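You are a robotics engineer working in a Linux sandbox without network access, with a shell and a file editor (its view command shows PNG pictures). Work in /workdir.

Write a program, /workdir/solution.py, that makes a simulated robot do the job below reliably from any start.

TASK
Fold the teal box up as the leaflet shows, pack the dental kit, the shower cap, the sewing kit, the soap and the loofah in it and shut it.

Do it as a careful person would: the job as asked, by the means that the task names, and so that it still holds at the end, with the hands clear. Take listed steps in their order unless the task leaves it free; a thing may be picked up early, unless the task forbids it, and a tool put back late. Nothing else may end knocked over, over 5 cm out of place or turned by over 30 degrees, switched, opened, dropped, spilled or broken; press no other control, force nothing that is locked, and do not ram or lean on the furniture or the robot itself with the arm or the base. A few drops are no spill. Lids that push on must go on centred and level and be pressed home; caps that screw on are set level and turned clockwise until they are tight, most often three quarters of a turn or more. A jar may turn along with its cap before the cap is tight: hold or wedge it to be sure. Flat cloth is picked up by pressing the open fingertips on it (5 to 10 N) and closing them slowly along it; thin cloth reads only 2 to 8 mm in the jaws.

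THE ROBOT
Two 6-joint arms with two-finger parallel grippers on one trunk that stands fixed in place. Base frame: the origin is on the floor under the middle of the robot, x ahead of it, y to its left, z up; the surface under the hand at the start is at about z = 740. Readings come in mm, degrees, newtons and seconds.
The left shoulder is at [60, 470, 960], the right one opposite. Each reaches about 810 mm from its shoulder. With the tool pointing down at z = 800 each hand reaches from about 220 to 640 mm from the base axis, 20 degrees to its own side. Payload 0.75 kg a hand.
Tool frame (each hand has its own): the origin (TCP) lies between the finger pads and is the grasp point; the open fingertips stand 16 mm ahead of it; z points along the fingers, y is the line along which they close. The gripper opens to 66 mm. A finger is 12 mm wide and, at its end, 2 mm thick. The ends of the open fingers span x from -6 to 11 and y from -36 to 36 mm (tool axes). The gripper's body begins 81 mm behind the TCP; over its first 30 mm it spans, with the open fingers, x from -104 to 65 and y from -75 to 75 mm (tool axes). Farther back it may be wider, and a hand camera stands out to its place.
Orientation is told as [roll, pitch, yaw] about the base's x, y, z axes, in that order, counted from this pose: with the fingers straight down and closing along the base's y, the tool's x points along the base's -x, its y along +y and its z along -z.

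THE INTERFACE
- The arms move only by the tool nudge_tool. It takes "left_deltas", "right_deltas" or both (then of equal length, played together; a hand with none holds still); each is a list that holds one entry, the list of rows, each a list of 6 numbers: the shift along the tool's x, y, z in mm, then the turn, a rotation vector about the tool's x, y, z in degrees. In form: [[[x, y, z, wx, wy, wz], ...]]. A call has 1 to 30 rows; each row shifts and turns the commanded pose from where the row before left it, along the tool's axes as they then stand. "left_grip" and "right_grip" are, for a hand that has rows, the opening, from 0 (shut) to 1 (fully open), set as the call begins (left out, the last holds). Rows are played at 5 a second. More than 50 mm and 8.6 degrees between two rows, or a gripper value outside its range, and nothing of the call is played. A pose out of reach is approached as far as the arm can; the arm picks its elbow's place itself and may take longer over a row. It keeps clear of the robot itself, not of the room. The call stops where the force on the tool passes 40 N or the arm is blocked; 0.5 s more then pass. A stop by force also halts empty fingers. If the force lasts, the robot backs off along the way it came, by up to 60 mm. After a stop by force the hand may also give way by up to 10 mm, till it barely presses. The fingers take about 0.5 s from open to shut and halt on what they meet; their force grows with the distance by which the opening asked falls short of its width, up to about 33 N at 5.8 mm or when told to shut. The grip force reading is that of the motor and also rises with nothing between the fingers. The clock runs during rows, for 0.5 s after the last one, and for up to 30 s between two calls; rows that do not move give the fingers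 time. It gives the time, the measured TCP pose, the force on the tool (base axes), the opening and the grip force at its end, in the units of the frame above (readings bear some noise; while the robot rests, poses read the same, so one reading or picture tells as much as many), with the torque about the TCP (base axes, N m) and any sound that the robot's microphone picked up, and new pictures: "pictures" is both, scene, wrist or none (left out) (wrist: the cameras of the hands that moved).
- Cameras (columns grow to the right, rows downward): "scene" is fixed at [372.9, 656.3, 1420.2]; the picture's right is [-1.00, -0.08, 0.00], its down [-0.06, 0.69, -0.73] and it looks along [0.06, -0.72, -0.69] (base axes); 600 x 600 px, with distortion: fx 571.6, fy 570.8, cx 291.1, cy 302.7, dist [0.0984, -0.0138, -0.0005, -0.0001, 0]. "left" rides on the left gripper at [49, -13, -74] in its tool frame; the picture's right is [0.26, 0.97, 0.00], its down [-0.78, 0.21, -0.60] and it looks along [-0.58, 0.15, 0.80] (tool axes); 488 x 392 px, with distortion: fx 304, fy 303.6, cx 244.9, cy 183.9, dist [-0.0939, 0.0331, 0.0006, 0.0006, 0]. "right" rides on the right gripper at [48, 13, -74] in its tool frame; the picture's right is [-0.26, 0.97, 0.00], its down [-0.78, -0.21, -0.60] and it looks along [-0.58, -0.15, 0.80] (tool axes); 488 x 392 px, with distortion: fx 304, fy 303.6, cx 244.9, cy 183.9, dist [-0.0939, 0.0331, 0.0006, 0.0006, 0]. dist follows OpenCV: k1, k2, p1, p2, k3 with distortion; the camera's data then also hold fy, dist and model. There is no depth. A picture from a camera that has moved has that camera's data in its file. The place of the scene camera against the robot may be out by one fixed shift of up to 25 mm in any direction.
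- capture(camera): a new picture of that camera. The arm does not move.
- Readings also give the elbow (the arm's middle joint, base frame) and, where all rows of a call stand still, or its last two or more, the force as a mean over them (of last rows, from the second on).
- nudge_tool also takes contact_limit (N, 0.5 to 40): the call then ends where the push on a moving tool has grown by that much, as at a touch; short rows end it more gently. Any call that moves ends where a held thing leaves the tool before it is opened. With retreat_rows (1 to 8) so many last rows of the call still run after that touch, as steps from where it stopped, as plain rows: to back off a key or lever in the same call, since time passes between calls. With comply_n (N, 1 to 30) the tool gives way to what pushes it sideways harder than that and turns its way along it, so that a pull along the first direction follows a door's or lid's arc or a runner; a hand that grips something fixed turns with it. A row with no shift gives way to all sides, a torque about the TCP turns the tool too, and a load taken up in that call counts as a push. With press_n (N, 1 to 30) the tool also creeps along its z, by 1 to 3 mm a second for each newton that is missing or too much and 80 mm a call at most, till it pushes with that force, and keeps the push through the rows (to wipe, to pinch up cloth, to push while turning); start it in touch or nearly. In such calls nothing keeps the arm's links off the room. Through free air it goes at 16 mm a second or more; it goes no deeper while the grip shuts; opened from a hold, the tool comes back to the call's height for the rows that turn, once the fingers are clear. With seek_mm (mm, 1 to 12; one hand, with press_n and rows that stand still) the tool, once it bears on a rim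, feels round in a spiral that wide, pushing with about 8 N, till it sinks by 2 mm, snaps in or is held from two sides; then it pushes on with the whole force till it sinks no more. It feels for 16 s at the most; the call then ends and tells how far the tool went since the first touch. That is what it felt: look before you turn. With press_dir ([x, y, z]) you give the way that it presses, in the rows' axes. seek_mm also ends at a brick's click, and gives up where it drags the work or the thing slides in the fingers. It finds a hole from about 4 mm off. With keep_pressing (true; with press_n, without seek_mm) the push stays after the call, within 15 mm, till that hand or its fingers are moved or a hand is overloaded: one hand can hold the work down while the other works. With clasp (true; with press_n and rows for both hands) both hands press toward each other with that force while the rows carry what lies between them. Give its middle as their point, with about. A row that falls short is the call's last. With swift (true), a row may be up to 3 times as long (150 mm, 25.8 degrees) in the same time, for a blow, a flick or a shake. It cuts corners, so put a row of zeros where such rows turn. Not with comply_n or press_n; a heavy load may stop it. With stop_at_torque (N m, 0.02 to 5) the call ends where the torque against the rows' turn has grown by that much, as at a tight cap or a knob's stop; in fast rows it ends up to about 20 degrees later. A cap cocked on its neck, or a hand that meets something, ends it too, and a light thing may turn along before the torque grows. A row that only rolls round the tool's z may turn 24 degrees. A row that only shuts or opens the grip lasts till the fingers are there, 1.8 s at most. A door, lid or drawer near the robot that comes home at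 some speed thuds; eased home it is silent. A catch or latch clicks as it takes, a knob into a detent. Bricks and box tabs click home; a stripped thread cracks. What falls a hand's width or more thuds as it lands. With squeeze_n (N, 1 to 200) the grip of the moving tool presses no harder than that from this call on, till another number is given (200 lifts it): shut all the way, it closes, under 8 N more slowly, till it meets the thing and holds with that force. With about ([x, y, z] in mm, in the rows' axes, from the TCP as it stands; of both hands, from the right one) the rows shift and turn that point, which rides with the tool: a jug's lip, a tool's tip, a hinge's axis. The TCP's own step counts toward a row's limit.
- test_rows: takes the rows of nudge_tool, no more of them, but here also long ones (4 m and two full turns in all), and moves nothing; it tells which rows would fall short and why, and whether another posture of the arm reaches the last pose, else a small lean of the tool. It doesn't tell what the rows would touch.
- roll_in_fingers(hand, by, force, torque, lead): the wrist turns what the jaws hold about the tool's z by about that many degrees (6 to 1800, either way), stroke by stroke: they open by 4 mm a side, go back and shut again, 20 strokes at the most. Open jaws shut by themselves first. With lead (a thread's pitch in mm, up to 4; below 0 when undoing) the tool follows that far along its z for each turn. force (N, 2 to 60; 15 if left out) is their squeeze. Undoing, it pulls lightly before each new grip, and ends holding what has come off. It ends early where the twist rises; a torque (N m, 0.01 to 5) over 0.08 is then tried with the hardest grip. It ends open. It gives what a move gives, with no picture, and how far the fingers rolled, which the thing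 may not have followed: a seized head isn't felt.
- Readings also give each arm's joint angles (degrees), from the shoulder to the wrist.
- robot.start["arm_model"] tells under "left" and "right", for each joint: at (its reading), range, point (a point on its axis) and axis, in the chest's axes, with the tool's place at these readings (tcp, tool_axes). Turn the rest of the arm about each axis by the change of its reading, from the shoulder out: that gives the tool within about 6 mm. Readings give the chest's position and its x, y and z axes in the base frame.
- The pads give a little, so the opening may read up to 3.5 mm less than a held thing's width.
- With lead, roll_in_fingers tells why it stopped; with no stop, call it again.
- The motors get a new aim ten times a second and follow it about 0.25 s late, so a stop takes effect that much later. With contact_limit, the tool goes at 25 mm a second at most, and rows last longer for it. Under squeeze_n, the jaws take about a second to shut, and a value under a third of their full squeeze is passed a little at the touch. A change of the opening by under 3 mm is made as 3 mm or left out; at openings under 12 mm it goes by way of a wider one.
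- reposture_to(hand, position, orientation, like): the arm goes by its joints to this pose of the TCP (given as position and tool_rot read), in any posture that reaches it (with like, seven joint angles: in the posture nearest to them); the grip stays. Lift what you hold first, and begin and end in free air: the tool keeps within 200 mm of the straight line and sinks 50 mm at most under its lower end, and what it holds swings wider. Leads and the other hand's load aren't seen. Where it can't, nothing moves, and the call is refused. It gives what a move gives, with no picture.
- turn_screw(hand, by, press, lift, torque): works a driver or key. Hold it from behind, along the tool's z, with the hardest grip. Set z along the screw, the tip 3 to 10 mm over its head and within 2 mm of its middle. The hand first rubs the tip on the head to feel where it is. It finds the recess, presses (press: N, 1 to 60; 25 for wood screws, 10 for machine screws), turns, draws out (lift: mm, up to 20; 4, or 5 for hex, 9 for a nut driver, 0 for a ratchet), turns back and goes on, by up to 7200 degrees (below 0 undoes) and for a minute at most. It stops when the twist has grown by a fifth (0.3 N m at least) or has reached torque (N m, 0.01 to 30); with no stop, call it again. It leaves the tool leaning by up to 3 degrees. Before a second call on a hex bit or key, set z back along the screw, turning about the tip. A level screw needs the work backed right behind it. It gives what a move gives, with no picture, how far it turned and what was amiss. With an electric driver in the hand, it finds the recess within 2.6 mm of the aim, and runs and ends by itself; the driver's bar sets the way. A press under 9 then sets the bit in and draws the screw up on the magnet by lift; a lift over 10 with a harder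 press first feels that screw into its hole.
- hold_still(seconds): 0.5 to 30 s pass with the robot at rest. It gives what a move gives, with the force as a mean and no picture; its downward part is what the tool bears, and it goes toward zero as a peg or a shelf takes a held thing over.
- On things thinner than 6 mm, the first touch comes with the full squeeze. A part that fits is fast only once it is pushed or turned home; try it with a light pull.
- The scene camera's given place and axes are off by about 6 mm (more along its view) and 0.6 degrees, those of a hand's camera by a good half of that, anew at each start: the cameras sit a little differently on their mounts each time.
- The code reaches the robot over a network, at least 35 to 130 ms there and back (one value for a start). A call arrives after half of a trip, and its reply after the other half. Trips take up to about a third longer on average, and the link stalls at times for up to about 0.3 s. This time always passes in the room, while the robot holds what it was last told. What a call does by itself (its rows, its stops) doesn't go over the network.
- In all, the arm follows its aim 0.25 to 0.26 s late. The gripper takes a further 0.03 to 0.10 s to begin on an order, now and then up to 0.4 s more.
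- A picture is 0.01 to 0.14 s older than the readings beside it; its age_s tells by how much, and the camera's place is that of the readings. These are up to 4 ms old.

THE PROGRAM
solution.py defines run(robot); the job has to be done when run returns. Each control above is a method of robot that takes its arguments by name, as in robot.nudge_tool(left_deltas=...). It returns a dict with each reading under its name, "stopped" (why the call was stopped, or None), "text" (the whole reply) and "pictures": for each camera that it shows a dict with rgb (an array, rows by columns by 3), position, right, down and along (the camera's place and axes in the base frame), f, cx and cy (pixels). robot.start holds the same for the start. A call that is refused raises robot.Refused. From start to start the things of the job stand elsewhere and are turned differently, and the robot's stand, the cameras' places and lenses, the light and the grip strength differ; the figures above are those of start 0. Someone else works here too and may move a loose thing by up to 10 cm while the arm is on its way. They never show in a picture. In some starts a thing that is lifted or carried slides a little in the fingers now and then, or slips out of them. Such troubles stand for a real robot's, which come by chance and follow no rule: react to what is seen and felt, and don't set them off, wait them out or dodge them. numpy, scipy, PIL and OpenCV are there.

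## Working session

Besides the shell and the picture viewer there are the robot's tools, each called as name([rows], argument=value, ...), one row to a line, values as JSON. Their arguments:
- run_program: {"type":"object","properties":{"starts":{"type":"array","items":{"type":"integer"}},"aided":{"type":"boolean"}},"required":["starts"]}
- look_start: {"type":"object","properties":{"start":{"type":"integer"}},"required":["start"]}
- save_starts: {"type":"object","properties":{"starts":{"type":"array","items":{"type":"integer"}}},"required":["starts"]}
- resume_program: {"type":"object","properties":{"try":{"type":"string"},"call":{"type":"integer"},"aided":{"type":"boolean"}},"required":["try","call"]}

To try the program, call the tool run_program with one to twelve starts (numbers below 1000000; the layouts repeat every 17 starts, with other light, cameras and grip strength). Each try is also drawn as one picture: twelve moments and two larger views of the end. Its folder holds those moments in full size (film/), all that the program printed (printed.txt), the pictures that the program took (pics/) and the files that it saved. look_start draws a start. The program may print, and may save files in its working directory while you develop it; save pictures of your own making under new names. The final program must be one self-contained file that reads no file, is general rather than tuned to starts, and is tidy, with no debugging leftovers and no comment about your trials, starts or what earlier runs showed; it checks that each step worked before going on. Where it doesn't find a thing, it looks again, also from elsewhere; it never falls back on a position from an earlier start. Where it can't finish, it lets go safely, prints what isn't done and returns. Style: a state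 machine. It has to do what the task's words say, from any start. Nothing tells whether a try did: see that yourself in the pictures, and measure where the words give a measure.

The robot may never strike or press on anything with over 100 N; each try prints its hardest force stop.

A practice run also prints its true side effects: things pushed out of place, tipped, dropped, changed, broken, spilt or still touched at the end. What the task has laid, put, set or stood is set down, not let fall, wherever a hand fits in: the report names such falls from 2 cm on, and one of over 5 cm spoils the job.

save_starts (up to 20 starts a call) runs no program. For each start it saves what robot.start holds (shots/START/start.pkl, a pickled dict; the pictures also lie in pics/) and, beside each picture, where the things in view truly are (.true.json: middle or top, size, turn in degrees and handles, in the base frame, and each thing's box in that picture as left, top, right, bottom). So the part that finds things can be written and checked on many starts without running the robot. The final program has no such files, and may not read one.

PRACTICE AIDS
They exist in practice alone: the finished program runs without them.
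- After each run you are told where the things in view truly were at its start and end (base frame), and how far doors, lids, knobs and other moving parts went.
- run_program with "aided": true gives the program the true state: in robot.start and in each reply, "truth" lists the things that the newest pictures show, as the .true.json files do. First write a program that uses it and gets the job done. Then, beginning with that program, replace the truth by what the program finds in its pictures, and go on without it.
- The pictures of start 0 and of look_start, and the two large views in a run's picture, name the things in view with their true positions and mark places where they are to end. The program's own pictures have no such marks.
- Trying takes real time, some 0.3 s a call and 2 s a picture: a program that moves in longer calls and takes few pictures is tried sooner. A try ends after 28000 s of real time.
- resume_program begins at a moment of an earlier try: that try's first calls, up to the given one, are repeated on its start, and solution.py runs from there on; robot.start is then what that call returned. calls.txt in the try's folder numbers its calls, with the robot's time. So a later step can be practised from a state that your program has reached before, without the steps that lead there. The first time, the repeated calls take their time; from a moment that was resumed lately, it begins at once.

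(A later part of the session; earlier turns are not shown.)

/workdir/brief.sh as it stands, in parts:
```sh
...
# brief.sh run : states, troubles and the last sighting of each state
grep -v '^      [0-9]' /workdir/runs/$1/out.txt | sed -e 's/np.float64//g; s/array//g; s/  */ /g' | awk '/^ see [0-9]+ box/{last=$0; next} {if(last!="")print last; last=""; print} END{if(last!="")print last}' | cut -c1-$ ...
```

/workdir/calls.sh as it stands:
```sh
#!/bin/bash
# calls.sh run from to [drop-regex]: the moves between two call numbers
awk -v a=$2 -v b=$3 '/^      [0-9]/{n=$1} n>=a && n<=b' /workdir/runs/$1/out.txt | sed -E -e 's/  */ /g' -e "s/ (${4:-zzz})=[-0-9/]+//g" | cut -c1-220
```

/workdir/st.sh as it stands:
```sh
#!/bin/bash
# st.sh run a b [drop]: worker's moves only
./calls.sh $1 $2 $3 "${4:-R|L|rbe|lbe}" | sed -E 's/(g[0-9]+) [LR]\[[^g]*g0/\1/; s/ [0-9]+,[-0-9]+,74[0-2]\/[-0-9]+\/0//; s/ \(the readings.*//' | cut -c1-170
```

View /workdir/v/a.png

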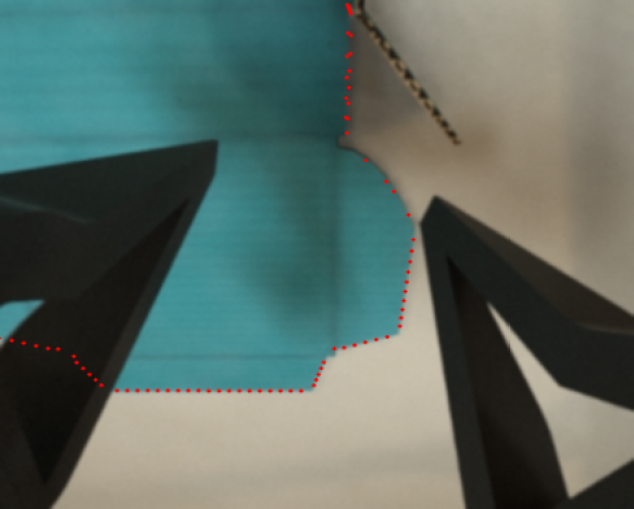

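```bash
cd /workdir && ./st.sh 067_start4 222 333 'R|L|rbe|lbe' | grep -v '^ [0-9]* R' | sed -E 's/ (R|L|rbe|lbe)=[-0-9/]+//g; s/box \[[^]]*\] //' | cut -c1-130
```

```text
 223 L[92 -12 49] e[4 0 0] F[0 7 2] g66 rfe=90 lfe=89
 224 L[84 -11 16] e[0 2 0] F[1 -1 4] g66 rfe=90 lfe=89
 225 L[84 -14 5] e[0 -1 1] F[1 7 6] g66 rfe=90 lfe=89
 226 L[84 -14 5] e[1 -2 1] F[1 12 15] g66 rfe=90 lfe=89
 227 L[83 -15 5] e[6 -2 0] F[2 6 8] g66 rfe=90 lfe=89
 228 L[83 -15 5] e[9 -3 0] F[9 5 11] g66 rfe=90 lfe=89
 229 L[75 -15 5] e[1 -2 0] F[6 6 4] g66 rfe=90 lfe=89
 230 L[75 -15 6] e[1 -1 -1] F[7 7 4] g66 rfe=90 lfe=89
 231 L[74 -4 8] e[0 -1 0] F[6 -12 -5] g66 fr=2 rfe=90 lfe=89
 232 L[67 -5 43] e[3 -1 -1] F[5 0 -5] g66 fr=12 to=8 in=7 rfe=90 lfe=89
 233 L[65 -5 37] e[23 -3 -3] F[13 -4 4] g66 fr=8 to=13 in=13 rfe=90 lfe=89
 234 L[-1 -10 35] e[-4 -3 -1] F[7 8 3] g66 fr=6 to=101 in=27 rfe=90 lfe=89
 235 L[-12 -8 28] e[0 0 -3] F[3 -4 4] g66 fr=2 to=130 in=26 rfe=90 lfe=90
 236 L[-12 -8 28] e[-1 0 -3] F[2 -3 5] g66 fr=2 to=130 in=25 rfe=90 lfe=90
 237 L[37 -10 23] e[2 -1 -1] F[0 -2 3] g66 to=70 in=13 rfe=90 lfe=89
 238 L[22 -7 16] e[-5 2 -1] F[4 -1 4] g66 to=70 in=13 rfe=90 lfe=89
 239 L[20 -7 29] e[-2 2 -1] F[5 -4 -7] g66 fr=14 to=70 in=13 rfe=90 lfe=89
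 240 L[-8 -10 65] e[-6 -1 3] F[3 -2 -6] g66 fr=57 to=72 in=13 rfe=90 lfe=89
 241 L[32 -9 35] e[-2 -1 -1] F[0 7 2] g66 fr=25 to=70 in=13 rfe=90 lfe=89
 242 L[38 -8 119] e[0 0 1] F[-1 0 -5] g66 fr=25 to=70 in=13 rfe=90 lfe=89
 245 L[72 -93 216] e[-1 0 -2] F[-2 0 -4] g66 R[107 37 275] e[3 2 -4] F[1 -8 0] g66 fr=25 to=70 in=13 rfe=90 lfe=89
 see 249 err [-6.3 2.5] -0.4 tilt 0 moved 1 fr=23/25 to=62/70 in=26/13 rfe=89/90 lfe=95/89
== 249 t409 real590 fold inner left margin 28
 250 L[1 -142 99] e[1 -4 1] F[-2 0 3] g66 fr=25 to=70 in=13 rfe=90 lfe=89
 see 253 err [-6.5 0.9] -0.5 tilt 0 moved 2 fr=26/25 to=55/70 in=29/13 rfe=89/90 lfe=95/89
 257 L[53 2 99] e[1 2 1] F[0 7 1] g66 fr=25 to=70 in=13 rfe=90 lfe=89
 258 L[43 1 72] e[1 1 2] F[0 -1 2] g66 fr=25 to=70 in=13 rfe=90 lfe=89
 259 L[19 0 17] e[-3 1 -1] F[1 -2 2] g66 fr=25 to=70 in=13 rfe=90 lfe=89
 260 L[-24 3 62] e[-3 3 -4] F[2 5 2] g66 354,78,760/152/12 fr=32 to=70 in=13 ba=12 rfe=90 lfe=89
 261 L[-24 3 60] e[-5 3 -3] F[3 3 2] g59 354,78,761/152/13 fr=30 to=70 in=13 ba=13 rfe=90 lfe=89
 262 L[-24 3 58] e[-7 3 -3] F[2 5 2] g52 353,77,762/152/14 fr=28 to=70 in=13 ba=14 rfe=90 lfe=89
 263 L[-23 4 56] e[-10 4 -3] F[1 5 2] g45 353,77,763/152/14 fr=27 to=70 in=13 ba=14 rfe=90 lfe=89
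 264 L[-23 4 55] e[-11 4 -2] F[1 1 2] g43 353,77,763/152/14 fr=26 to=71 in=14 ba=14 rfe=90 lfe=89
 265 L[-22 3 45] e[-7 4 -6] F[2 2 -5] g43 354,78,761/151/13 fr=43 to=71 in=16 ba=13 rfe=90 lfe=89
 266 L[-18 4 31] e[0 4 -8] F[6 11 3] g43 354,78,758/151/11 fr=62 to=75 in=16 ba=11 rfe=90 lfe=89
 267 L[-15 3 24] e[0 3 -6] F[6 8 8] g42 354,79,755/151/9 fr=66 to=72 in=19 ba=9 rfe=90 lfe=89
 268 L[-14 4 16] e[-3 4 -6] F[0 -4 7] g42 355,79,749/151/5 fr=71 to=69 in=19 ba=5 rfe=90 lfe=89
 269 L[-13 3 3] e[-2 3 -3] F[1 0 12] g41 fr=77 to=64 in=19 rfe=90 lfe=89
 270 L[-13 3 3] e[-6 3 -3] F[-1 -1 4] g41 fr=77 to=64 in=19 rfe=90 lfe=89
 271 L[-13 3 3] e[-9 3 -3] F[-6 -9 0] g41 fr=77 to=64 in=19 rfe=90 lfe=89
 272 L[-13 3 4] e[-9 3 -2] F[-3 -1 0] g41 fr=77 to=64 in=19 rfe=90 lfe=89
 273 L[-6 2 3] e[-3 2 -3] F[-3 -7 0] g41 fr=64 to=71 in=19 rfe=90 lfe=89
 274 L[-2 0 7] e[1 1 1] F[4 9 11] g24 fr=85 to=45 in=10 rfe=90 lfe=89
 275 L[-2 0 7] e[1 1 1] F[5 12 11] g24 fr=85 to=45 in=10 rfe=90 lfe=89
inner: the card is not between the jaws
 276 L[-1 -88 7] e[-1 -3 1] F[11 -5 10] g38 fr=73 to=56 in=12 rfe=90 lfe=89
 277 L[1 -83 111] e[1 2 -3] F[0 0 -4] g38 fr=45 to=56 in=12 rfe=90 lfe=89
 280 L[67 -92 220] e[0 2 2] F[1 0 -4] g66 R[98 38 271] e[1 3 -7] F[1 -1 -3] g66 fr=45 to=56 in=12 rfe=90 lfe=89
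 see 284 err [-6.8 2.6] 0.0 tilt 0 moved 2 fr=42/45 to=47/56 in=27/12 rfe=89/90 lfe=96/89
== 284 t456 real665 fold inner left margin 28
 285 L[-2 -143 110] e[-2 -2 -1] F[-1 0 2] g66 fr=45 to=56 in=12 rfe=90 lfe=89
 see 288 err [-6.5 2.1] -0.1 tilt 0 moved 1 fr=43/45 to=49/56 in=23/12 rfe=89/90 lfe=96/89
 292 L[57 -1 109] e[2 -1 -2] F[-1 7 0] g66 fr=45 to=56 in=12 rfe=90 lfe=89
 293 L[42 1 83] e[-1 2 -1] F[0 -1 3] g66 fr=45 to=56 in=12 rfe=90 lfe=89
 294 L[18 0 35] e[0 0 0] F[0 -2 3] g66 fr=45 to=56 in=12 rfe=90 lfe=89
 295 L[-24 -1 69] e[-4 0 3] F[2 4 2] g66 356,78,745/151/2 fr=90 to=56 in=12 ba=2 rfe=90 lfe=90
 296 L[-23 -2 67] e[-4 -2 3] F[2 3 4] g59 356,78,745/151/2 fr=90 to=56 in=12 ba=2 rfe=91 lfe=90
 297 L[-20 -2 65] e[-4 -2 4] F[3 4 3] g52 356,78,745/151/3 fr=90 to=56 in=12 ba=3 rfe=91 lfe=90
 298 L[-18 -3 64] e[-4 -3 5] F[3 1 3] g45 356,78,746/151/3 fr=90 to=56 in=12 ba=3 rfe=91 lfe=90
 299 L[-15 -3 59] e[-4 -3 2] F[2 4 3] g39 356,78,745/151/2 fr=90 to=56 in=12 ba=2 rfe=91 lfe=90
 300 L[-17 0 49] e[-2 1 -2] F[2 0 -3] g39 356,78,742/151/1 fr=90 to=77 in=14 rfe=91 lfe=90
 301 L[-19 0 37] e[-1 0 -2] F[3 5 4] g39 fr=90 to=96 in=20 rfe=91 lfe=90
 302 L[-15 0 29] e[0 0 -1] F[4 7 9] g32 fr=90 to=99 in=37 rfe=90 lfe=90
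 303 L[-11 1 20] e[-1 2 -2] F[0 -2 7] g25 fr=90 to=98 in=56 rfe=90 lfe=90
 304 L[-12 1 12] e[-1 1 6] F[2 6 19] g26 fr=90 to=98 in=58 rfe=90 lfe=90
 305 L[-11 1 12] e[-4 1 6] F[0 1 12] g24 fr=89 to=96 in=63 rfe=90 lfe=90
 306 L[-11 1 12] e[-7 1 6] F[-3 -2 7] g24 fr=89 to=96 in=64 rfe=90 lfe=90
 307 L[-11 1 12] e[-7 1 6] F[-1 4 6] g23 fr=89 to=95 in=65 rfe=90 lfe=90
 308 L[-9 1 13] e[-6 1 7] F[-2 -2 7] g20 fr=89 to=88 in=76 rfe=90 lfe=90
 309 L[-8 -1 12] e[-5 0 7] F[3 12 12] g23 fr=91 to=80 in=84 rfe=92 lfe=92
 310 L[-2 -2 11] e[1 -2 6] F[4 10 13] g11 fr=90 to=74 in=107 rfe=90 lfe=90
 311 L[-2 -2 11] e[1 -2 6] F[1 2 0] g30 fr=90 to=81 in=98 rfe=90 lfe=90 heard: click, click
 312 L[-4 -2 81] e[-1 -1 1] F[0 0 -5] g30 fr=90 to=81 in=98 rfe=90 lfe=90
 315 L[33 -108 224] e[-1 0 0] F[0 0 -4] g66 R[72 80 140] e[1 1 -2] F[0 -1 -5] g66 fr=90 to=81 in=98 rfe=90 lfe=88
 see 318 err [-3.3 -0.4] -0.2 tilt 0 moved 6 fr=85/90 to=67/81 in=94/98 rfe=87/90 lfe=96/90
== 318 t504 real742 fold tabs left margin 28
 319 L[-1 -83 85] e[-1 -1 0] F[8 -1 2] g0 fr=90 to=81 in=98 rfe=90 lfe=88
 see 321 err [-5.9 0.9] 0.3 tilt 0 moved 3 fr=86/90 to=57/81 in=92/98 rfe=87/90 lfe=96/90
 323 L[-4 1 82] e[0 1 -3] F[-2 -9 -2] g0 fr=90 to=81 in=98 rfe=90 lfe=88
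 324 L[-4 2 65] e[0 2 0] F[-1 -1 3] g0 fr=90 to=81 in=98 rfe=90 lfe=88
 325 L[-4 2 56] e[0 2 1] F[0 -1 3] g0 fr=90 to=81 in=98 rfe=90 lfe=88
 326 L[-4 2 54] e[0 2 -1] F[0 -2 18] g0 fr=90 to=90 in=89 rfe=90 lfe=88
 327 L[-4 2 54] e[0 2 -1] F[0 -4 27] g0 fr=90 to=91 in=88 rfe=90 lfe=88
 328 L[-5 2 63] e[-1 2 -2] F[-1 0 -4] g0 fr=89 to=91 in=88 rfe=90 lfe=88
 329 L[-5 3 108] e[-1 3 -2] F[-1 0 -4] g0 fr=89 to=91 in=88 rfe=90 lfe=88
 330 L[25 -208 190] e[0 -1 -2] F[-4 1 -3] g66 R[-69 137 217] e[3 1 -1] F[5 9 -1] g66 fr=89 to=91 in=88 rfe=90 lfe=88
 see 333 err [-5.2 2.2] 0.6 tilt 0 moved 2 fr=88/89 to=96/91 in=92/88 rfe=72/90 lfe=95/90
== 333 t522 real763 move_box
```

```bash
cd /workdir && cat > st.sh <<'E'
#!/bin/bash
# st.sh run a b [drop]: worker's moves only
./calls.sh $1 $2 $3 "${4:-R|L|rbe|lbe}" | sed -E 's/(g[0-9]+) [LR]\[[^g]*g[0-9]+/\1/; s/ [0-9]+,[-0-9]+,74[0-2]\/[-0-9]+\/0//; s/ \(the readings.*//; s/box \[[^]]*\] //; s/ [lr]fe=(8[6-9]|9[0-2])( |$)/\2/g; s/ [lr]fe=(8[6-9]|9[0-2])( |$)/\2/g' | cut -c1-150
E
./st.sh 067_start0 220 309 | grep -v '^ [0-9]* R'; grep -E '^      (240|278) ' runs/067_start0/out.txt | cut -c1-100
```

```text
 220 L[1 -9 35] e[-2 -3 1] F[8 5 3] g66 fr=10 to=106 in=16
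 221 L[-11 -8 28] e[1 -1 -2] F[3 -3 5] g66 fr=3 to=137 in=16
 222 L[-11 -8 27] e[0 -1 -2] F[2 -3 5] g66 fr=2 to=138 in=15
 223 L[35 -8 23] e[0 0 0] F[-1 -1 3] g66 to=74 in=7
 224 L[24 -4 16] e[-4 4 0] F[3 3 4] g66 to=74 in=7
 225 L[21 -8 30] e[-1 0 1] F[7 2 -7] g66 fr=14 to=82 in=7
 226 L[-11 -11 65] e[-8 -3 4] F[2 0 -5] g66 fr=31 to=100 in=8
 227 L[32 -10 36] e[-2 -3 2] F[2 4 3] g66 fr=11 to=74 in=7
 228 L[36 -9 117] e[-1 -2 1] F[0 0 -5] g66 fr=11 to=74 in=7
 231 L[85 -72 218] e[2 2 0] F[-2 1 -5] g66 in=7
 see 234 err [0.5 3.4] -0.5 tilt 0 moved 7 fr=18/11 to=38/74 in=46/7 rfe=88/90 lfe=90/91
== 234 t409 real603 fold inner left margin 28
 236 L[7 -137 91] e[7 2 -5] F[-1 0 4] g66 fr=11 to=74 in=7
 see 240 err [-1.7 -3. ] -0.4 tilt 0 moved 7 fr=16/11 to=28/74 in=51/7 rfe=89/90 lfe=90/91
 244 L[53 6 91] e[1 6 -5] F[1 1 1] g66 fr=11 to=74 in=7
 245 L[43 2 66] e[2 3 -2] F[1 0 5] g66 fr=11 to=74 in=7
 246 L[24 -2 18] e[1 -1 2] F[2 4 3] g66 fr=11 to=74 in=7
 247 L[-28 1 70] e[-7 2 3] F[0 -2 2] g66 366,171,770/178/15 fr=24 to=74 in=7 ba=7 li=8
 248 L[-27 3 67] e[-8 3 3] F[0 -1 3] g59 366,170,771/178/15 fr=22 to=74 in=7 ba=8 li=8
 249 L[-25 3 64] e[-8 3 3] F[0 0 3] g52 366,170,772/178/16 fr=21 to=74 in=7 ba=7 li=8
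 250 L[-23 2 63] e[-9 2 4] F[-2 -1 2] g45 366,170,773/178/16 fr=21 to=74 in=7 ba=8 li=8
 251 L[-21 3 60] e[-9 3 3] F[-2 1 1] g40 366,170,773/178/16 fr=19 to=76 in=7 ba=7 li=9
 252 L[-20 3 51] e[-4 3 0] F[4 6 -4] g40 366,171,771/178/15 fr=36 to=77 in=7 ba=8 li=7
 253 L[-16 3 35] e[2 3 -3] F[7 9 2] g40 366,172,764/178/12 fr=61 to=76 in=7 ba=8 li=4
 254 L[-15 2 27] e[-1 2 -3] F[7 8 6] g39 366,173,757/178/10 fr=69 to=70 in=7 ba=10
 255 L[-15 2 20] e[-3 2 -2] F[-2 -3 4] g38 366,174,752/178/7 fr=73 to=65 in=7 ba=7
 256 L[-14 2 6] e[-3 2 0] F[-2 0 6] g36 366,174,744/178/2 fr=81 to=59 in=7
 257 L[-13 2 6] e[-5 2 0] F[-6 -6 0] g36 366,174,744/178/2 fr=79 to=61 in=7 ba=2
 258 L[-12 2 7] e[-7 2 1] F[-8 -4 0] g36 366,174,744/178/2 fr=78 to=61 in=7 ba=2
 259 L[-12 2 7] e[-8 2 1] F[-6 -3 0] g36 366,174,745/178/2 fr=78 to=62 in=7 ba=2
 260 L[-5 0 7] e[-1 1 1] F[-3 -4 0] g36 367,174,745/178/2 fr=63 to=70 in=8 ba=2
 261 L[-7 -1 7] e[-3 -1 2] F[4 7 3] g32 fr=85 to=58 in=8
 262 L[-7 -1 7] e[-3 -1 2] F[5 7 2] g32 fr=85 to=58 in=8
inner: the card is not between the jaws
 263 L[-2 -81 8] e[-1 -1 1] F[8 -6 3] g47 fr=77 to=59 in=7
 264 L[-5 -77 115] e[-4 3 1] F[0 0 -6] g46 fr=45 to=59 in=7
 267 L[65 -76 219] e[0 -3 1] F[-7 4 -1] g66 fr=45 to=59 in=7
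 see 271 err [-1.6 -3.5] 0.0 tilt 0 moved 3 fr=42/45 to=43/59 in=28/7 rfe=88/90 lfe=91/90
== 271 t464 real693 fold inner left margin 28
 272 L[3 -145 107] e[3 -3 -5] F[-2 0 3] g66 fr=45 to=59 in=7
 see 276 err [-1.9 -3. ] 0.2 tilt 0 moved 1 fr=43/45 to=38/59 in=36/7 rfe=89/90 lfe=91/90
 280 L[57 1 110] e[2 2 -1] F[0 -5 -2] g66 fr=45 to=59 in=7
 281 L[43 4 83] e[1 4 -1] F[0 -1 3] g66 fr=45 to=59 in=7
 282 L[18 -2 37] e[0 -2 2] F[2 4 3] g66 fr=45 to=59 in=7
 283 L[-23 0 68] e[-3 0 1] F[4 -1 4] g66 368,174,743/177/1 fr=90 to=59 in=7
 284 L[-21 -1 66] e[-2 -1 2] F[5 -2 5] g60 368,174,743/177/1 fr=90 to=59 in=7
 285 L[-18 -1 64] e[-2 -1 2] F[5 -2 4] g53 368,174,743/177/1 fr=91 to=59 in=7 lfe=93
 286 L[-15 -1 61] e[-2 0 2] F[4 -2 4] g45 368,174,743/177/1 fr=91 to=59 in=7 lfe=94
 287 L[-13 0 58] e[-2 0 1] F[3 -1 3] g39 368,174,743/177/1 fr=90 to=59 in=7
 288 L[-16 0 50] e[0 -1 -1] F[5 2 -4] g40 fr=90 to=77 in=7
 289 L[-17 -3 37] e[1 -3 -1] F[6 5 6] g39 fr=90 to=98 in=16
 290 L[-14 -2 28] e[0 -2 -2] F[3 2 7] g33 fr=90 to=98 in=37
 STOP stopped in row 3 (left hand): the held thing left the tool; the commanded pose is now the measured one
 291 L[-10 -3 24] e[0 0 0] F[0 -1 3] g24 fr=90 to=99 in=54
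 292 L[-10 -2 24] e[1 -2 2] F[-1 -7 0] g24 fr=90 to=98 in=53
 293 L[-10 -3 14] e[1 -3 8] F[7 7 20] g24 fr=90 to=97 in=61
 294 L[-10 -3 14] e[-2 -3 8] F[-1 -2 4] g23 fr=89 to=97 in=62
 295 L[-9 -3 14] e[-5 -3 8] F[-4 -4 3] g22 fr=89 to=95 in=66
 296 L[-9 -3 14] e[-5 -3 8] F[-3 -3 -1] g22 fr=89 to=94 in=67
 297 L[-7 -3 15] e[-4 -2 8] F[-4 -3 -1] g18 fr=89 to=84 in=81
 298 L[-7 -5 16] e[-4 -5 10] F[7 7 10] g20 371,173,743/177/1 fr=91 to=76 in=90
 299 L[-3 -7 15] e[1 -7 9] F[6 3 7] g10 fr=90 to=71 in=109
 300 L[-3 -8 15] e[1 -7 9] F[-1 -3 0] g30 fr=90 to=70 in=108
 301 L[-4 -2 86] e[0 -2 6] F[0 0 -5] g30 fr=90 to=70 in=108
 304 L[65 -75 223] e[0 -2 5] F[0 1 -5] g66 fr=90 to=70 in=108
 see 309 err [-1. -3.5] -0.9 tilt 0 moved 7 fr=87/90 to=84/70 in=97/108 rfe=88/90 lfe=90/90
== 309 t517 real782 fold tabs left margin 28
      278 R[-1 174 4] e[-1 4 1] F[-3 -4 21] g0 368,174,742/177/0 fr=45 to=59 in=7 R=89 L=89 lfe=90 l
```

```bash
cd /workdir && ./st.sh 067_start7 211 316 | grep -v '^ [0-9]* R' | awk '!($1>=228 && $1<=236)'; grep -E '^      (257|292) ' runs/067_start7/out.txt | cut -c1-100
```

```text
 211 L[68 -5 44] e[3 -2 0] F[8 1 -5] g66 fr=12 to=9 in=8
 212 L[36 -2 41] e[-6 -1 1] F[7 7 2] g66 fr=9 to=47 in=17
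 213 L[3 -10 37] e[0 -3 1] F[8 5 4] g66 fr=12 to=104 in=14
 214 L[-11 -8 28] e[0 -1 -3] F[1 -4 5] g66 fr=2 to=140 in=13
 215 L[-12 -8 28] e[-1 -1 -3] F[2 -4 5] g66 fr=2 to=140 in=13
 216 L[35 -9 24] e[0 -1 0] F[-1 -1 2] g66 to=75 in=6
 217 L[23 -6 17] e[-4 2 0] F[3 0 4] g66 to=75 in=6
 218 L[21 -7 31] e[-2 1 1] F[7 1 -9] g66 fr=15 to=77 in=6
 219 L[-10 -8 67] e[-9 0 5] F[1 -1 -4] g66 fr=14 to=108 in=8
 220 L[32 -8 37] e[-2 -1 1] F[2 5 2] g66 fr=5 to=75 in=6
 221 L[37 -8 117] e[-1 -1 -1] F[-1 0 -4] g66 fr=5 to=75 in=6
 224 L[71 -71 218] e[0 1 1] F[-1 0 -4] g66 fr=5 to=75 in=6
 see 227 err [-6.7 -1.3] 0.0 tilt 0 moved 1 fr=0/5 to=63/75 in=23/6 rfe=90/91 lfe=89/90
== 227 t385 real558 fold front left margin 28
 see 231 err [-6.6 -0.8] 0.1 tilt 0 moved 1 fr=0/5 to=70/75 in=15/6 rfe=90/91 lfe=89/90
 237 L[0 6 34] e[-3 0 -1] F[7 6 3] g66 fr=11 to=121 in=8
 238 L[-9 6 27] e[2 0 -3] F[2 -2 5] g66 fr=5 to=147 in=10 rfe=96 lfe=96
 239 L[-10 6 26] e[2 0 -3] F[2 -4 5] g66 fr=5 to=148 in=10 rfe=97 lfe=97
 240 L[36 8 22] e[1 1 -1] F[-1 -1 2] g66 fr=4 to=83 in=6
 241 L[21 10 16] e[-6 3 -1] F[3 2 4] g66 fr=6 to=83 in=6
 242 L[17 9 30] e[-5 2 1] F[4 1 -6] g66 fr=22 to=83 in=6
 243 L[-6 7 63] e[-5 0 1] F[3 0 -6] g66 fr=63 to=83 in=6
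 244 L[34 4 34] e[0 -2 -1] F[2 3 2] g66 fr=29 to=83 in=6
 245 L[38 6 115] e[0 0 -2] F[0 0 -5] g66 fr=29 to=83 in=6
 248 L[124 -99 186] e[1 -2 -1] F[-6 3 -1] g66 fr=29 to=83 in=6
 see 251 err [-7.1 0.4] 0.1 tilt 0 moved 1 fr=26/29 to=60/83 in=33/6 rfe=90/91 lfe=90/91
== 251 t418 real608 fold inner left margin 28
 252 L[0 -140 98] e[0 0 -3] F[6 0 1] g66 fr=29 to=83 in=6
 see 255 err [-7. -0.] -0.1 tilt 0 moved 1 fr=27/29 to=57/83 in=38/6 rfe=90/91 lfe=90/91
 259 L[53 0 98] e[0 0 -2] F[2 7 0] g66 fr=29 to=83 in=6
 260 L[42 2 70] e[0 2 -2] F[-1 -2 2] g66 fr=29 to=83 in=6
 261 L[23 -2 23] e[1 -1 1] F[2 4 3] g66 fr=29 to=83 in=6
 262 L[-24 0 68] e[-4 0 1] F[2 0 2] g66 378,161,766/176/12 fr=33 to=83 in=6 ba=6 li=7
 263 L[-25 1 65] e[-6 1 1] F[2 -1 2] g59 378,161,767/176/13 fr=31 to=83 in=6 ba=6 li=7
 264 L[-24 2 63] e[-8 2 1] F[0 -1 2] g52 377,161,768/176/13 fr=30 to=83 in=6 ba=6 li=7
 265 L[-22 3 61] e[-8 3 1] F[-1 -1 2] g46 377,161,769/176/14 fr=27 to=84 in=6 ba=6 li=7
 266 L[-21 3 59] e[-9 3 2] F[-3 -1 0] g44 377,161,768/176/14 fr=25 to=85 in=6 ba=6 li=7
 267 L[-21 3 51] e[-5 3 0] F[1 3 -6] g44 377,161,768/176/14 fr=41 to=88 in=6 ba=6 li=7
 268 L[-16 3 35] e[2 3 -4] F[5 8 2] g44 377,162,762/176/11 fr=61 to=91 in=6 ba=6 li=5
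 269 L[-14 3 27] e[1 3 -3] F[6 6 6] g44 378,162,756/176/10 fr=65 to=90 in=7 ba=10
 270 L[-13 3 19] e[-2 3 -3] F[-1 -2 7] g44 378,163,751/176/6 fr=69 to=87 in=7 ba=6
 271 L[-12 3 4] e[-1 3 -2] F[0 3 8] g44 fr=76 to=82 in=7
 272 L[-12 3 4] e[-4 3 -2] F[-4 -6 0] g44 fr=76 to=82 in=7
 273 L[-10 3 6] e[-5 3 0] F[-7 -5 0] g44 378,163,743/176/1 fr=73 to=84 in=7
 274 L[-9 2 6] e[-5 2 0] F[-6 -3 1] g44 378,163,743/176/1 fr=72 to=84 in=7
 275 L[-4 1 6] e[0 1 -1] F[-3 -3 -1] g44 379,163,744/175/1 fr=59 to=92 in=7
 276 L[-5 -1 8] e[-2 0 3] F[7 10 6] g42 fr=78 to=82 in=7
 277 L[-5 -1 8] e[-2 0 3] F[5 11 8] g42 fr=78 to=82 in=7
inner: the card is not between the jaws
 278 L[-3 -84 10] e[-3 -3 2] F[1 -2 -2] g56 fr=66 to=82 in=6
 279 L[-2 -82 115] e[-1 0 1] F[-1 0 -5] g56 fr=42 to=82 in=6
 282 L[8 -22 217] e[0 -1 -1] F[-1 2 -4] g66 in=6
 see 286 err [-6.6 0.4] 0.4 tilt 0 moved 3 fr=38/42 to=56/82 in=41/6 rfe=90/90 lfe=90/90
== 286 t465 real684 fold inner left margin 28
 287 L[1 -141 107] e[1 0 -1] F[-8 1 -2] g66 fr=42 to=82 in=6
 see 290 err [-6.9 -0.6] 0.2 tilt 0 moved 1 fr=37/42 to=56/82 in=40/6 rfe=90/90 lfe=90/90
 294 L[55 0 106] e[0 0 -3] F[1 6 1] g66 fr=42 to=82 in=6
 295 L[42 1 79] e[0 1 -2] F[1 -2 3] g66 fr=42 to=82 in=6
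 296 L[20 -5 42] e[2 -5 10] F[10 14 27] g66 fr=44 to=109 in=8
 297 L[-22 0 68] e[0 0 1] F[4 0 4] g66 383,160,750/174/5 fr=81 to=84 in=6 ba=4
 298 L[-21 0 65] e[-1 0 1] F[3 0 4] g60 383,160,749/174/5 fr=85 to=84 in=6 ba=4
 299 L[-19 0 62] e[-2 0 1] F[3 -1 3] g52 383,160,749/174/5 fr=88 to=84 in=6 ba=4
 300 L[-16 0 60] e[-2 0 1] F[2 -1 4] g46 383,160,749/174/5 fr=87 to=84 in=6 ba=4
 301 L[-14 0 58] e[-2 0 1] F[3 -1 2] g39 383,160,749/174/5 fr=87 to=84 in=6 ba=4
 302 L[-18 1 51] e[-2 1 0] F[3 0 -4] g39 383,160,746/174/3 fr=90 to=91 in=6 ba=3
 303 L[-18 0 38] e[0 0 -1] F[5 5 7] g39 fr=90 to=99 in=17
 304 L[-15 -1 29] e[0 -1 -1] F[5 5 8] g32 fr=90 to=99 in=37
 STOP stopped in row 3 (left hand): the held thing left the tool; the commanded pose is now the measured one
 305 L[-11 -1 21] e[0 0 0] F[2 1 2] g24 fr=90 to=98 in=57
 306 L[-12 1 22] e[0 1 0] F[-2 -7 -3] g24 fr=90 to=98 in=56
 307 L[-13 0 11] e[-1 0 5] F[3 2 12] g27 fr=90 to=98 in=58
 308 L[-12 0 11] e[-4 0 5] F[-2 -2 0] g26 fr=90 to=98 in=60
 309 L[-11 0 11] e[-6 0 5] F[-5 -5 -3] g25 fr=89 to=97 in=62
 310 L[-11 0 11] e[-7 0 5] F[-7 -4 -5] g24 fr=89 to=96 in=63
 311 L[-11 0 12] e[-7 0 5] F[-6 -7 -5] g24 fr=89 to=96 in=64
 312 L[-11 -4 14] e[-6 -3 9] F[5 8 9] g26 fr=91 to=89 in=71
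 313 L[-10 -4 14] e[-6 -4 9] F[5 7 8] g26 fr=91 to=89 in=72
inner: the card is not between the jaws
 314 L[-7 -71 20] e[-3 5 5] F[-2 2 -1] g40 fr=88 to=96 in=48
 315 L[-5 -74 119] e[-1 2 5] F[0 1 -4] g40 fr=52 to=78 in=36
      257 R[-1 173 3] e[-1 3 0] F[2 4 20] g0 378,163,742/176/0 fr=29 to=83 in=6 rfe=89 rbe=89 lfe=91
      292 R[0 173 3] e[0 2 0] F[-2 -2 21] g0 380,162,742/175/0 fr=42 to=82 in=6 rfe=89 rbe=89 lfe=88
```

```bash
cd /workdir && ./st.sh 067_start0 310 359 | grep -v '^ [0-9]* R'; ./calls.sh 067_start4 477 540 'R|L|rbe|lbe|rfe|lfe|fr|to|in|fl|rw|lw' | sed -e 's/np.float64//g; s/array//g' | cut -c1-150
```

```text
 310 L[4 -84 86] e[4 -2 1] F[-1 1 4] g0 fr=90 to=70 in=108
 see 312 err [-1.4 -2.2] -0.9 tilt 0 moved 1 fr=89/90 to=84/70 in=97/108 rfe=85/90 lfe=85/90
 314 L[-2 2 86] e[1 3 1] F[-3 -6 -3] g0 fr=90 to=70 in=108
 315 L[-1 1 65] e[3 2 0] F[-2 -2 4] g0 fr=90 to=70 in=108
 316 L[-1 0 55] e[2 1 0] F[-1 1 8] g0 fr=90 to=70 in=108
 317 L[-1 0 55] e[2 1 0] F[-1 -1 19] g0 fr=90 to=70 in=108
 318 L[-1 0 55] e[2 0 0] F[-2 -4 30] g0 fr=90 to=70 in=108
 319 L[-1 0 64] e[2 0 -1] F[0 1 -6] g0 fr=90 to=70 in=108
 320 L[-2 -2 109] e[2 -2 -1] F[0 -1 -5] g0 fr=90 to=70 in=108
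 321 L[-6 -153 217] e[2 -2 -1] F[-5 3 -1] g66 fr=90 to=70 in=108
 see 324 err [-0.7 -2.7] -0.9 tilt 0 moved 1 fr=86/90 to=95/70 in=93/108 rfe=82/90 lfe=89/90
== 324 t534 real807 fold inner left margin 28
 325 L[2 -140 120] e[2 -1 -1] F[-8 1 -3] g66 fr=90 to=70 in=108
 see 328 err [-1.7 -2.2] -0.7 tilt 0 moved 1 fr=88/90 to=97/70 in=96/108 rfe=82/90 lfe=89/90
 332 L[54 2 119] e[-1 2 -1] F[0 -8 -2] g66 fr=90 to=70 in=108
 333 L[38 1 94] e[0 1 -1] F[2 -2 3] g66 fr=90 to=70 in=108
 334 L[10 -4 48] e[1 -4 0] F[1 2 2] g66 fr=90 to=70 in=108
 335 L[-22 3 66] e[-2 2 0] F[4 0 4] g66 fr=90 to=70 in=107
 336 L[-20 3 64] e[-2 2 0] F[3 1 4] g59 fr=90 to=70 in=107
 337 L[-18 2 62] e[-3 2 1] F[3 -1 3] g52 fr=90 to=70 in=107
 338 L[-15 2 61] e[-2 2 2] F[3 -1 3] g45 373,173,742/177/1 fr=90 to=70 in=107
 339 L[-13 2 59] e[-3 2 2] F[4 -1 4] g39 373,173,743/177/1 fr=90 to=70 in=107
 340 L[-16 1 51] e[-1 0 0] F[3 2 -3] g39 fr=90 to=70 in=107
 341 L[-17 2 35] e[0 2 -4] F[4 6 1] g39 fr=90 to=70 in=107
 342 L[-13 3 26] e[0 3 -4] F[3 5 2] g32 fr=90 to=70 in=106
 343 L[-8 6 16] e[1 5 -6] F[-1 -1 4] g25 fr=90 to=70 in=106
 344 L[-9 6 3] e[1 6 -3] F[3 5 11] g25 fr=90 to=70 in=106
 345 L[-6 4 3] e[0 3 -3] F[-4 -5 -4] g18 fr=90 to=70 in=106
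 346 L[-5 4 3] e[-1 3 -3] F[-5 -5 0] g12 fr=90 to=70 in=106
 347 L[-3 3 4] e[-1 3 -2] F[-2 0 -1] g8 fr=90 to=71 in=110
 348 L[-4 3 3] e[-1 3 -3] F[-4 -5 -1] g9 373,173,742/176/1 fr=90 to=71 in=110 ba=-2 li=2
 349 L[-3 0 8] e[-1 -1 3] F[9 11 13] g10 375,172,744/176/2 fr=90 to=80 in=100 ba=2 heard: click, click
 350 L[-3 0 8] e[-1 -1 3] F[7 11 12] g10 375,172,744/176/2 fr=90 to=80 in=100 ba=2
 351 L[-3 -1 8] e[0 -1 3] F[-1 -4 0] g30 fr=90 to=80 in=99
 352 L[-3 -1 79] e[0 -1 -1] F[0 -1 -5] g30 fr=90 to=80 in=99
 355 L[93 -143 201] e[2 -2 -1] F[-7 2 -1] g66 fr=90 to=80 in=99
 see 359 err [-0.4 -1. ] -0.8 tilt 0 moved 5 fr=90/90 to=84/80 in=97/99 rfe=78/90 lfe=88/90
== end 359 t582 real888 ['front', 'inner', 'left', 'left_back_ear', 'left_front_ear', 'right', 'right_back_ear', 'right_front_ear']
 479 L[-28 -13 162] e[3 -3 -1] F[-5 0 -3] g36 R[-317 601 175] e[1 1 1] F[-6 -4 1] g66 504,159,789/143/33 ba=34
 see 481 box [508.2 172.9 143.1 33.2] err [ 4.2 13.9] 0.1 tilt 33 moved 2 ba=33/34
 482 L[-44 -39 119] e[1 0 0] F[10 -1 1] g36 504,159,789/143/33 ba=34
 483 L[-46 -39 119] e[0 0 0] F[7 0 1] g9 505,160,789/143/33 ba=34
 486 L[88 329 31] e[0 2 1] F[10 -7 1] g9 335,-7,743/-43/1 ba=34
 487 L[88 328 31] e[0 2 1] F[7 -4 2] g30 335,-7,741/-43/0 ba=33
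 488 L[72 330 98] e[-1 2 10] F[8 -5 4] g30 335,-7,741/-43/0 ba=33
 489 L[-59 -106 190] e[0 0 -2] F[15 -7 1] g66 R[119 -199 215] e[-2 0 -3] F[-2 -4 0] g66 335,-7,741/-43/0 ba=33
 see 492 box [330.4 -5.9 316.6 0. ] err [-4.6 1.1] -0.4 tilt 0 moved 2 ba=33/33
== 492 t818 real1165 pack
 493 L[18 -54 205] e[0 2 -4] F[13 -4 0] g66 R[274 -201 165] e[-2 -3 -2] F[4 8 -1] g66 335,-7,741/-43/0 ba=33
 see 496 box [330.2 -6.4 316.7 0. ] err [-4.8 0.6] -0.3 tilt 0 moved 1 ba=32/33
 see 496 dental kit True [ 497.9 -210.8 748. -1.5] ('err', ([-5.1, -0.8]), (0.5), 758.0, 0)
 497 L[-296 416 170] e[0 0 -4] F[-3 -5 -1] g66 R[264 -33 72] e[0 -1 -2] F[-1 -6 2] g46 335,-7,741/-43/0 ba=33
 see 498 dental kit True [ 496.7 -211.2 748. -1.7] ('err', ([-6.3, -1.2]), (0.3), 758.0, 0)
 499 R[264 -34 39] e[0 -1 -2] F[0 2 4] g46 335,-7,741/-43/0 ba=33
 500 R[263 -35 13] e[-1 -2 -1] F[-1 -1 3] g46 335,-7,741/-43/0 ba=33
 501 R[262 -33 13] e[-2 -1 -1] F[0 0 1] g27 335,-7,741/-43/0 ba=33
 502 R[263 -33 57] e[-1 0 -2] F[0 0 -5] g27 335,-7,741/-43/0 ba=33
 503 R[-5 58 78] e[-1 0 0] F[1 -16 0] g27 335,-7,741/-43/0 ba=33
 504 R[-5 58 37] e[-2 0 0] F[0 2 3] g27 335,-7,741/-43/0 ba=33
 505 R[-1 61 9] e[2 3 2] F[1 0 1] g27 335,-7,741/-43/0 ba=33
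 506 R[-1 62 9] e[3 4 2] F[1 -2 2] g35 335,-7,741/-43/0 ba=33
 507 R[1 59 78] e[4 1 -5] F[0 1 -4] g35 335,-7,741/-43/0 ba=33
 508 L[-193 191 218] e[-2 0 -2] F[-5 -3 -1] g66 R[166 14 149] e[1 -1 -8] F[2 14 -1] g66 335,-7,741/-43/0 ba=33
 see 512 box [329.7 -5.8 316.6 0. ] err [-5.3 1.2] -0.4 tilt 0 moved 1 ba=32/33
 see 512 dental kit True [368.8 41.4 743. 135.9] ('err', ([-5.2, 2.4]), (-0.1), 753.0, 0)
== 512 t849 real1201 pack
 513 L[161 69 230] e[-1 -2 3] F[-14 2 -1] g66 R[349 -141 224] e[-1 -1 -3] F[4 8 -1] g66 335,-7,741/-43/0 ba=33
 see 516 box [328.8 -5.2 316.7 0. ] err [-6.2 1.8] -0.3 tilt 0 moved 1 ba=31/33
 see 516 shower cap True [ 447.4 -289.5 748. -1.6] ('err', ([-5.6, 1.5]), (0.4), 758.0, 0)
 517 L[-296 413 173] e[-1 -3 -1] F[5 6 -2] g66 R[282 -128 71] e[1 -3 0] F[1 2 4] g66 335,-7,741/-43/0
 see 518 shower cap False [ 447.4 -289.5 748. -1.6] ('err', ([-5.6, 1.5]), (0.4), 758.0, 0)
== 518 t861 real1213 pack
 519 L[162 72 226] e[1 0 0] F[-14 3 -2] g66 R[383 -208 193] e[-1 -1 -3] F[1 1 -5] g66 335,-7,741/-43/0 ba=33
 see 522 box [330. -3.5 316.5 0. ] err [-5. 3.5] -0.5 tilt 0 moved 2 ba=31/33
 see 522 shower cap True [ 447.5 -290.1 748. -2.1] ('err', ([-5.5, 0.9]), (-0.1), 758.0, 0)
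 523 L[-295 413 172] e[1 0 -2] F[4 5 -2] g66 R[281 -127 70] e[-2 0 -1] F[1 1 3] g66 335,-7,741/-43/0
 see 524 shower cap True [ 448.4 -291.1 748. -1.4] ('err', ([-4.6, -0.1]), (0.6), 758.0, 0)
 525 R[284 -129 40] e[0 -2 1] F[0 2 2] g66 335,-7,741/-43/0 ba=33
 526 R[283 -127 10] e[-1 0 -1] F[1 1 2] g66 335,-7,741/-43/0 ba=33
 527 R[283 -127 10] e[-1 0 -1] F[0 0 3] g49 335,-7,741/-43/0 ba=33
 528 R[282 -128 53] e[-2 -1 -3] F[0 -1 -5] g49 335,-7,741/-43/0
 530 R[-44 -39 76] e[-2 -1 0] F[3 -10 1] g49 335,-7,741/-43/0 ba=33
 531 R[-44 -40 34] e[-2 -1 0] F[0 1 2] g49 335,-7,741/-43/0 ba=33
 532 R[-40 -39 7] e[2 -1 2] F[-1 1 4] g49 335,-7,741/-43/0 ba=33
 533 R[-39 -40 5] e[3 -2 0] F[0 -1 3] g57 335,-7,741/-43/0 ba=33
 534 R[-38 -39 79] e[4 0 -2] F[1 1 -5] g57 335,-7,741/-43/0 ba=33
 535 L[-9 201 205] e[-3 -4 0] F[-9 -2 -2] g66 R[-3 14 219] e[0 -2 -3] F[-3 11 1] g66 335,-7,741/-43/0 ba=33
 see 539 box [331.1 -4.7 316.8 0. ] err [-3.9 2.3] -0.2 tilt 0 moved 2 ba=32/33
 see 539 shower cap True [272. -5. 743. -43.1] ('err', ([-5., 0.]), (-0.1), 753.0, 0)
== 539 t900 real1253 pack
 540 L[-294 413 170] e[1 -2 -4] F[5 5 0] g66 R[345 -29 232] e[1 -4 -2] F[-1 -11 -2] g66 335,-7,741/-43/0
 see 543 box [329.8 -3.5 316.5 0. ] err [-5.2 3.5] -0.5 tilt 0 moved 2 ba=31/33
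 see 543 sewing kit True [ 544.7 -290. 748. -1.9] ('err', ([-4.3, 3. ]), (0.1), 756.0, 0)
```

```bash
cd /workdir && tail -22 runs/058_start7/out.txt | cut -c1-260
```

```text
   arrive r [-0.8 -3.2 -4. ] [-2.3 -4.2 -9.7]
hold r [-80.6 -80.2  55.4] [-80.6 -80.2  55.4] e [1.3 3.5 0.3] F [-2 -5 21] g 0.0 16.7 394,14,741/7/0 ls=90 wt=89 iw=90 lf=97 lbe=92 llw=90 l=-1 rlw=96 rs=91 bw=15
   arrive l [ 2.5 -0.7  1.7] [-0.1  1.3 -6.9]
close l [  1.3 268.7  32.8] [  1.3 268.7  32.8] e [ 1.1 -1.1  0.4] F [-4  2  4] g 0.0 16.7 394,14,741/7/0 lf=97 ls=90 wt=89 iw=90 rlw=96 llw=90 lbe=92 bw=21 rbe=92
close l [ -0.6 231.2 120.7] [ -0.6 231.2 120.7] e [-0.7  1.3  0.7] F [ 0  0 -5] g 0.0 16.2 394,14,742/7/0 lf=97 l=5 ls=90 wt=89 iw=90 rlw=96 llw=90 lbe=92 bw=42 rbe=92
close l [ -0.3 173.4 168.1] [ -0.3 173.4 168.1] e [-0.5  3.2  0.6] F [ 0  0 -5] g 0.0 16.4 394,14,742/7/0 lf=97 l=9 ls=90 wt=89 iw=90 rlw=96 llw=90 lbe=92 bw=59 rbe=92
close l [ -0.3 115.8 187. ] [ -0.3 115.8 187. ] e [-0.5  3.   1.8] F [-6  6  1] g 0.0 16.4 394,14,742/7/0 lf=97 l=9 ls=90 wt=89 iw=90 rlw=96 llw=90 lbe=92 bw=77 rbe=92
close l [  1.2  47.5 189.8] [  1.2  47.5 189.8] e [1.  3.  3.6] F [-6  7  1] g 0.0 16.1 394,14,742/7/0 lf=97 l=18 ls=90 wt=89 iw=90 rlw=96 llw=90 lbe=92 bw=91 rbe=92
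close l [  2.4  18.  184.1] [  2.4  18.  184.1] e [2.1 2.9 5.2] F [-7  7  1] g 0.0 16.0 394,14,742/7/0 lf=97 l=30 ls=90 wt=89 iw=90 rlw=96 llw=90 lbe=92 bw=91 rbe=92
close l [  3.   -6.5 167.2] [  3.   -6.5 167.2] e [2.7 3.1 5.8] F [-6  8  0] g 0.0 16.1 394,14,742/7/0 lf=97 l=41 ls=90 wt=89 iw=90 llw=90 rlw=96 lbe=92 bw=91 rs=91
close52 l [  3.3 -24.2 149.8] [  3.3 -24.2 149.8] e [3.  2.8 6.8] F [-6  9  1] g 0.0 16.2 394,14,742/7/0 lf=97 l=51 ls=90 wt=89 llw=90 iw=90 rlw=96 rs=91 lbe=92 bw=91
close60 l [  3.6 -36.5 133.5] [  3.6 -36.5 133.5] e [3.3 2.  7.1] F [-6  8  2] g 0.0 16.5 394,14,742/7/0 lf=97 l=59 llw=90 ls=90 wt=89 iw=90 rlw=96 rs=91 bw=91 lbe=92
saved half call 355
close68 l [  3.2 -46.6 115.4] [  3.2 -46.6 115.4] e [3.  0.9 7.1] F [-6  9  3] g 0.0 16.3 394,13,741/7/0 lf=97 l=67 rlw=96 llw=90 rs=91 ls=90 bw=91 rbe=92 lbe=92
close74 l [  3.5 -52.4 101.7] [  3.5 -52.4 101.7] e [3.2 0.2 7.6] F [-7  9  4] g 0.0 16.1 394,12,741/7/0 lf=97 l=73 rlw=96 llw=90 rs=91 ls=90 bw=91 rbe=92 lbe=92
close80 l [  3.9 -56.6  88.1] [  3.9 -56.6  88.1] e [ 3.6 -0.3  8.8] F [-6  7  4] g 0.0 15.8 395,11,741/7/0 lf=97 l=79 rlw=96 rs=91 llw=90 ls=90 bw=90 rbe=92 lbe=92
close85 l [  3.3 -58.6  74.7] [  3.3 -58.6  74.7] e [ 3.1 -0.6  7.9] F [-7  9  3] g 0.0 16.4 395,11,741/7/0 lf=97 l=84 rlw=96 rs=91 llw=90 ls=90 bw=90 rbe=92 lbe=92
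close90 l [  3.8 -60.2  62. ] [  3.8 -60.2  62. ] e [ 3.5 -1.5  7.9] F [-7  9  4] g 0.0 15.9 395,11,741/7/0 lf=97 l=89 rlw=96 rs=91 llw=90 ls=90 bw=90 rbe=92 lbe=92
press l [  3.8 -58.8  55.3] [  3.8 -58.8  55.3] e [ 3.5 -0.2  1.3] F [-5  6  6] g 0.0 16.5 395,11,741/7/0 lf=98 l=92 rlw=96 rs=91 llw=90 ls=90 bw=90 rbe=92 lbe=92
press l [  3.  -59.6  54.8] [  3.  -59.6  54.8] e [ 2.7 -1.   0.8] F [ 2 -2 14] g 0.0 16.3 395,11,741/7/0 lf=98 l=92 rlw=96 rs=91 llw=90 ls=90 bw=90 rbe=92 lbe=92
off l [  1.5 -54.   80.4] [  1.5 -54.   80.4] e [1.3 2.1 1.2] F [  9 -10  -3] g 0.0 16.2 395,11,741/7/0 lf=97 wt=89 l=85 iw=90 rlw=96 rs=91 llw=90 ls=90 bw=88
off l [  1.   17.7 180.1] [  1.   17.7 180.1] e [0.9 2.5 1.2] F [ 8 -7 -3] g 0.0 16.0 395,11,741/7/0 lf=97 l=57 rlw=96 llw=90 ls=90 wt=89 bw=68 iw=90 rbe=89
```

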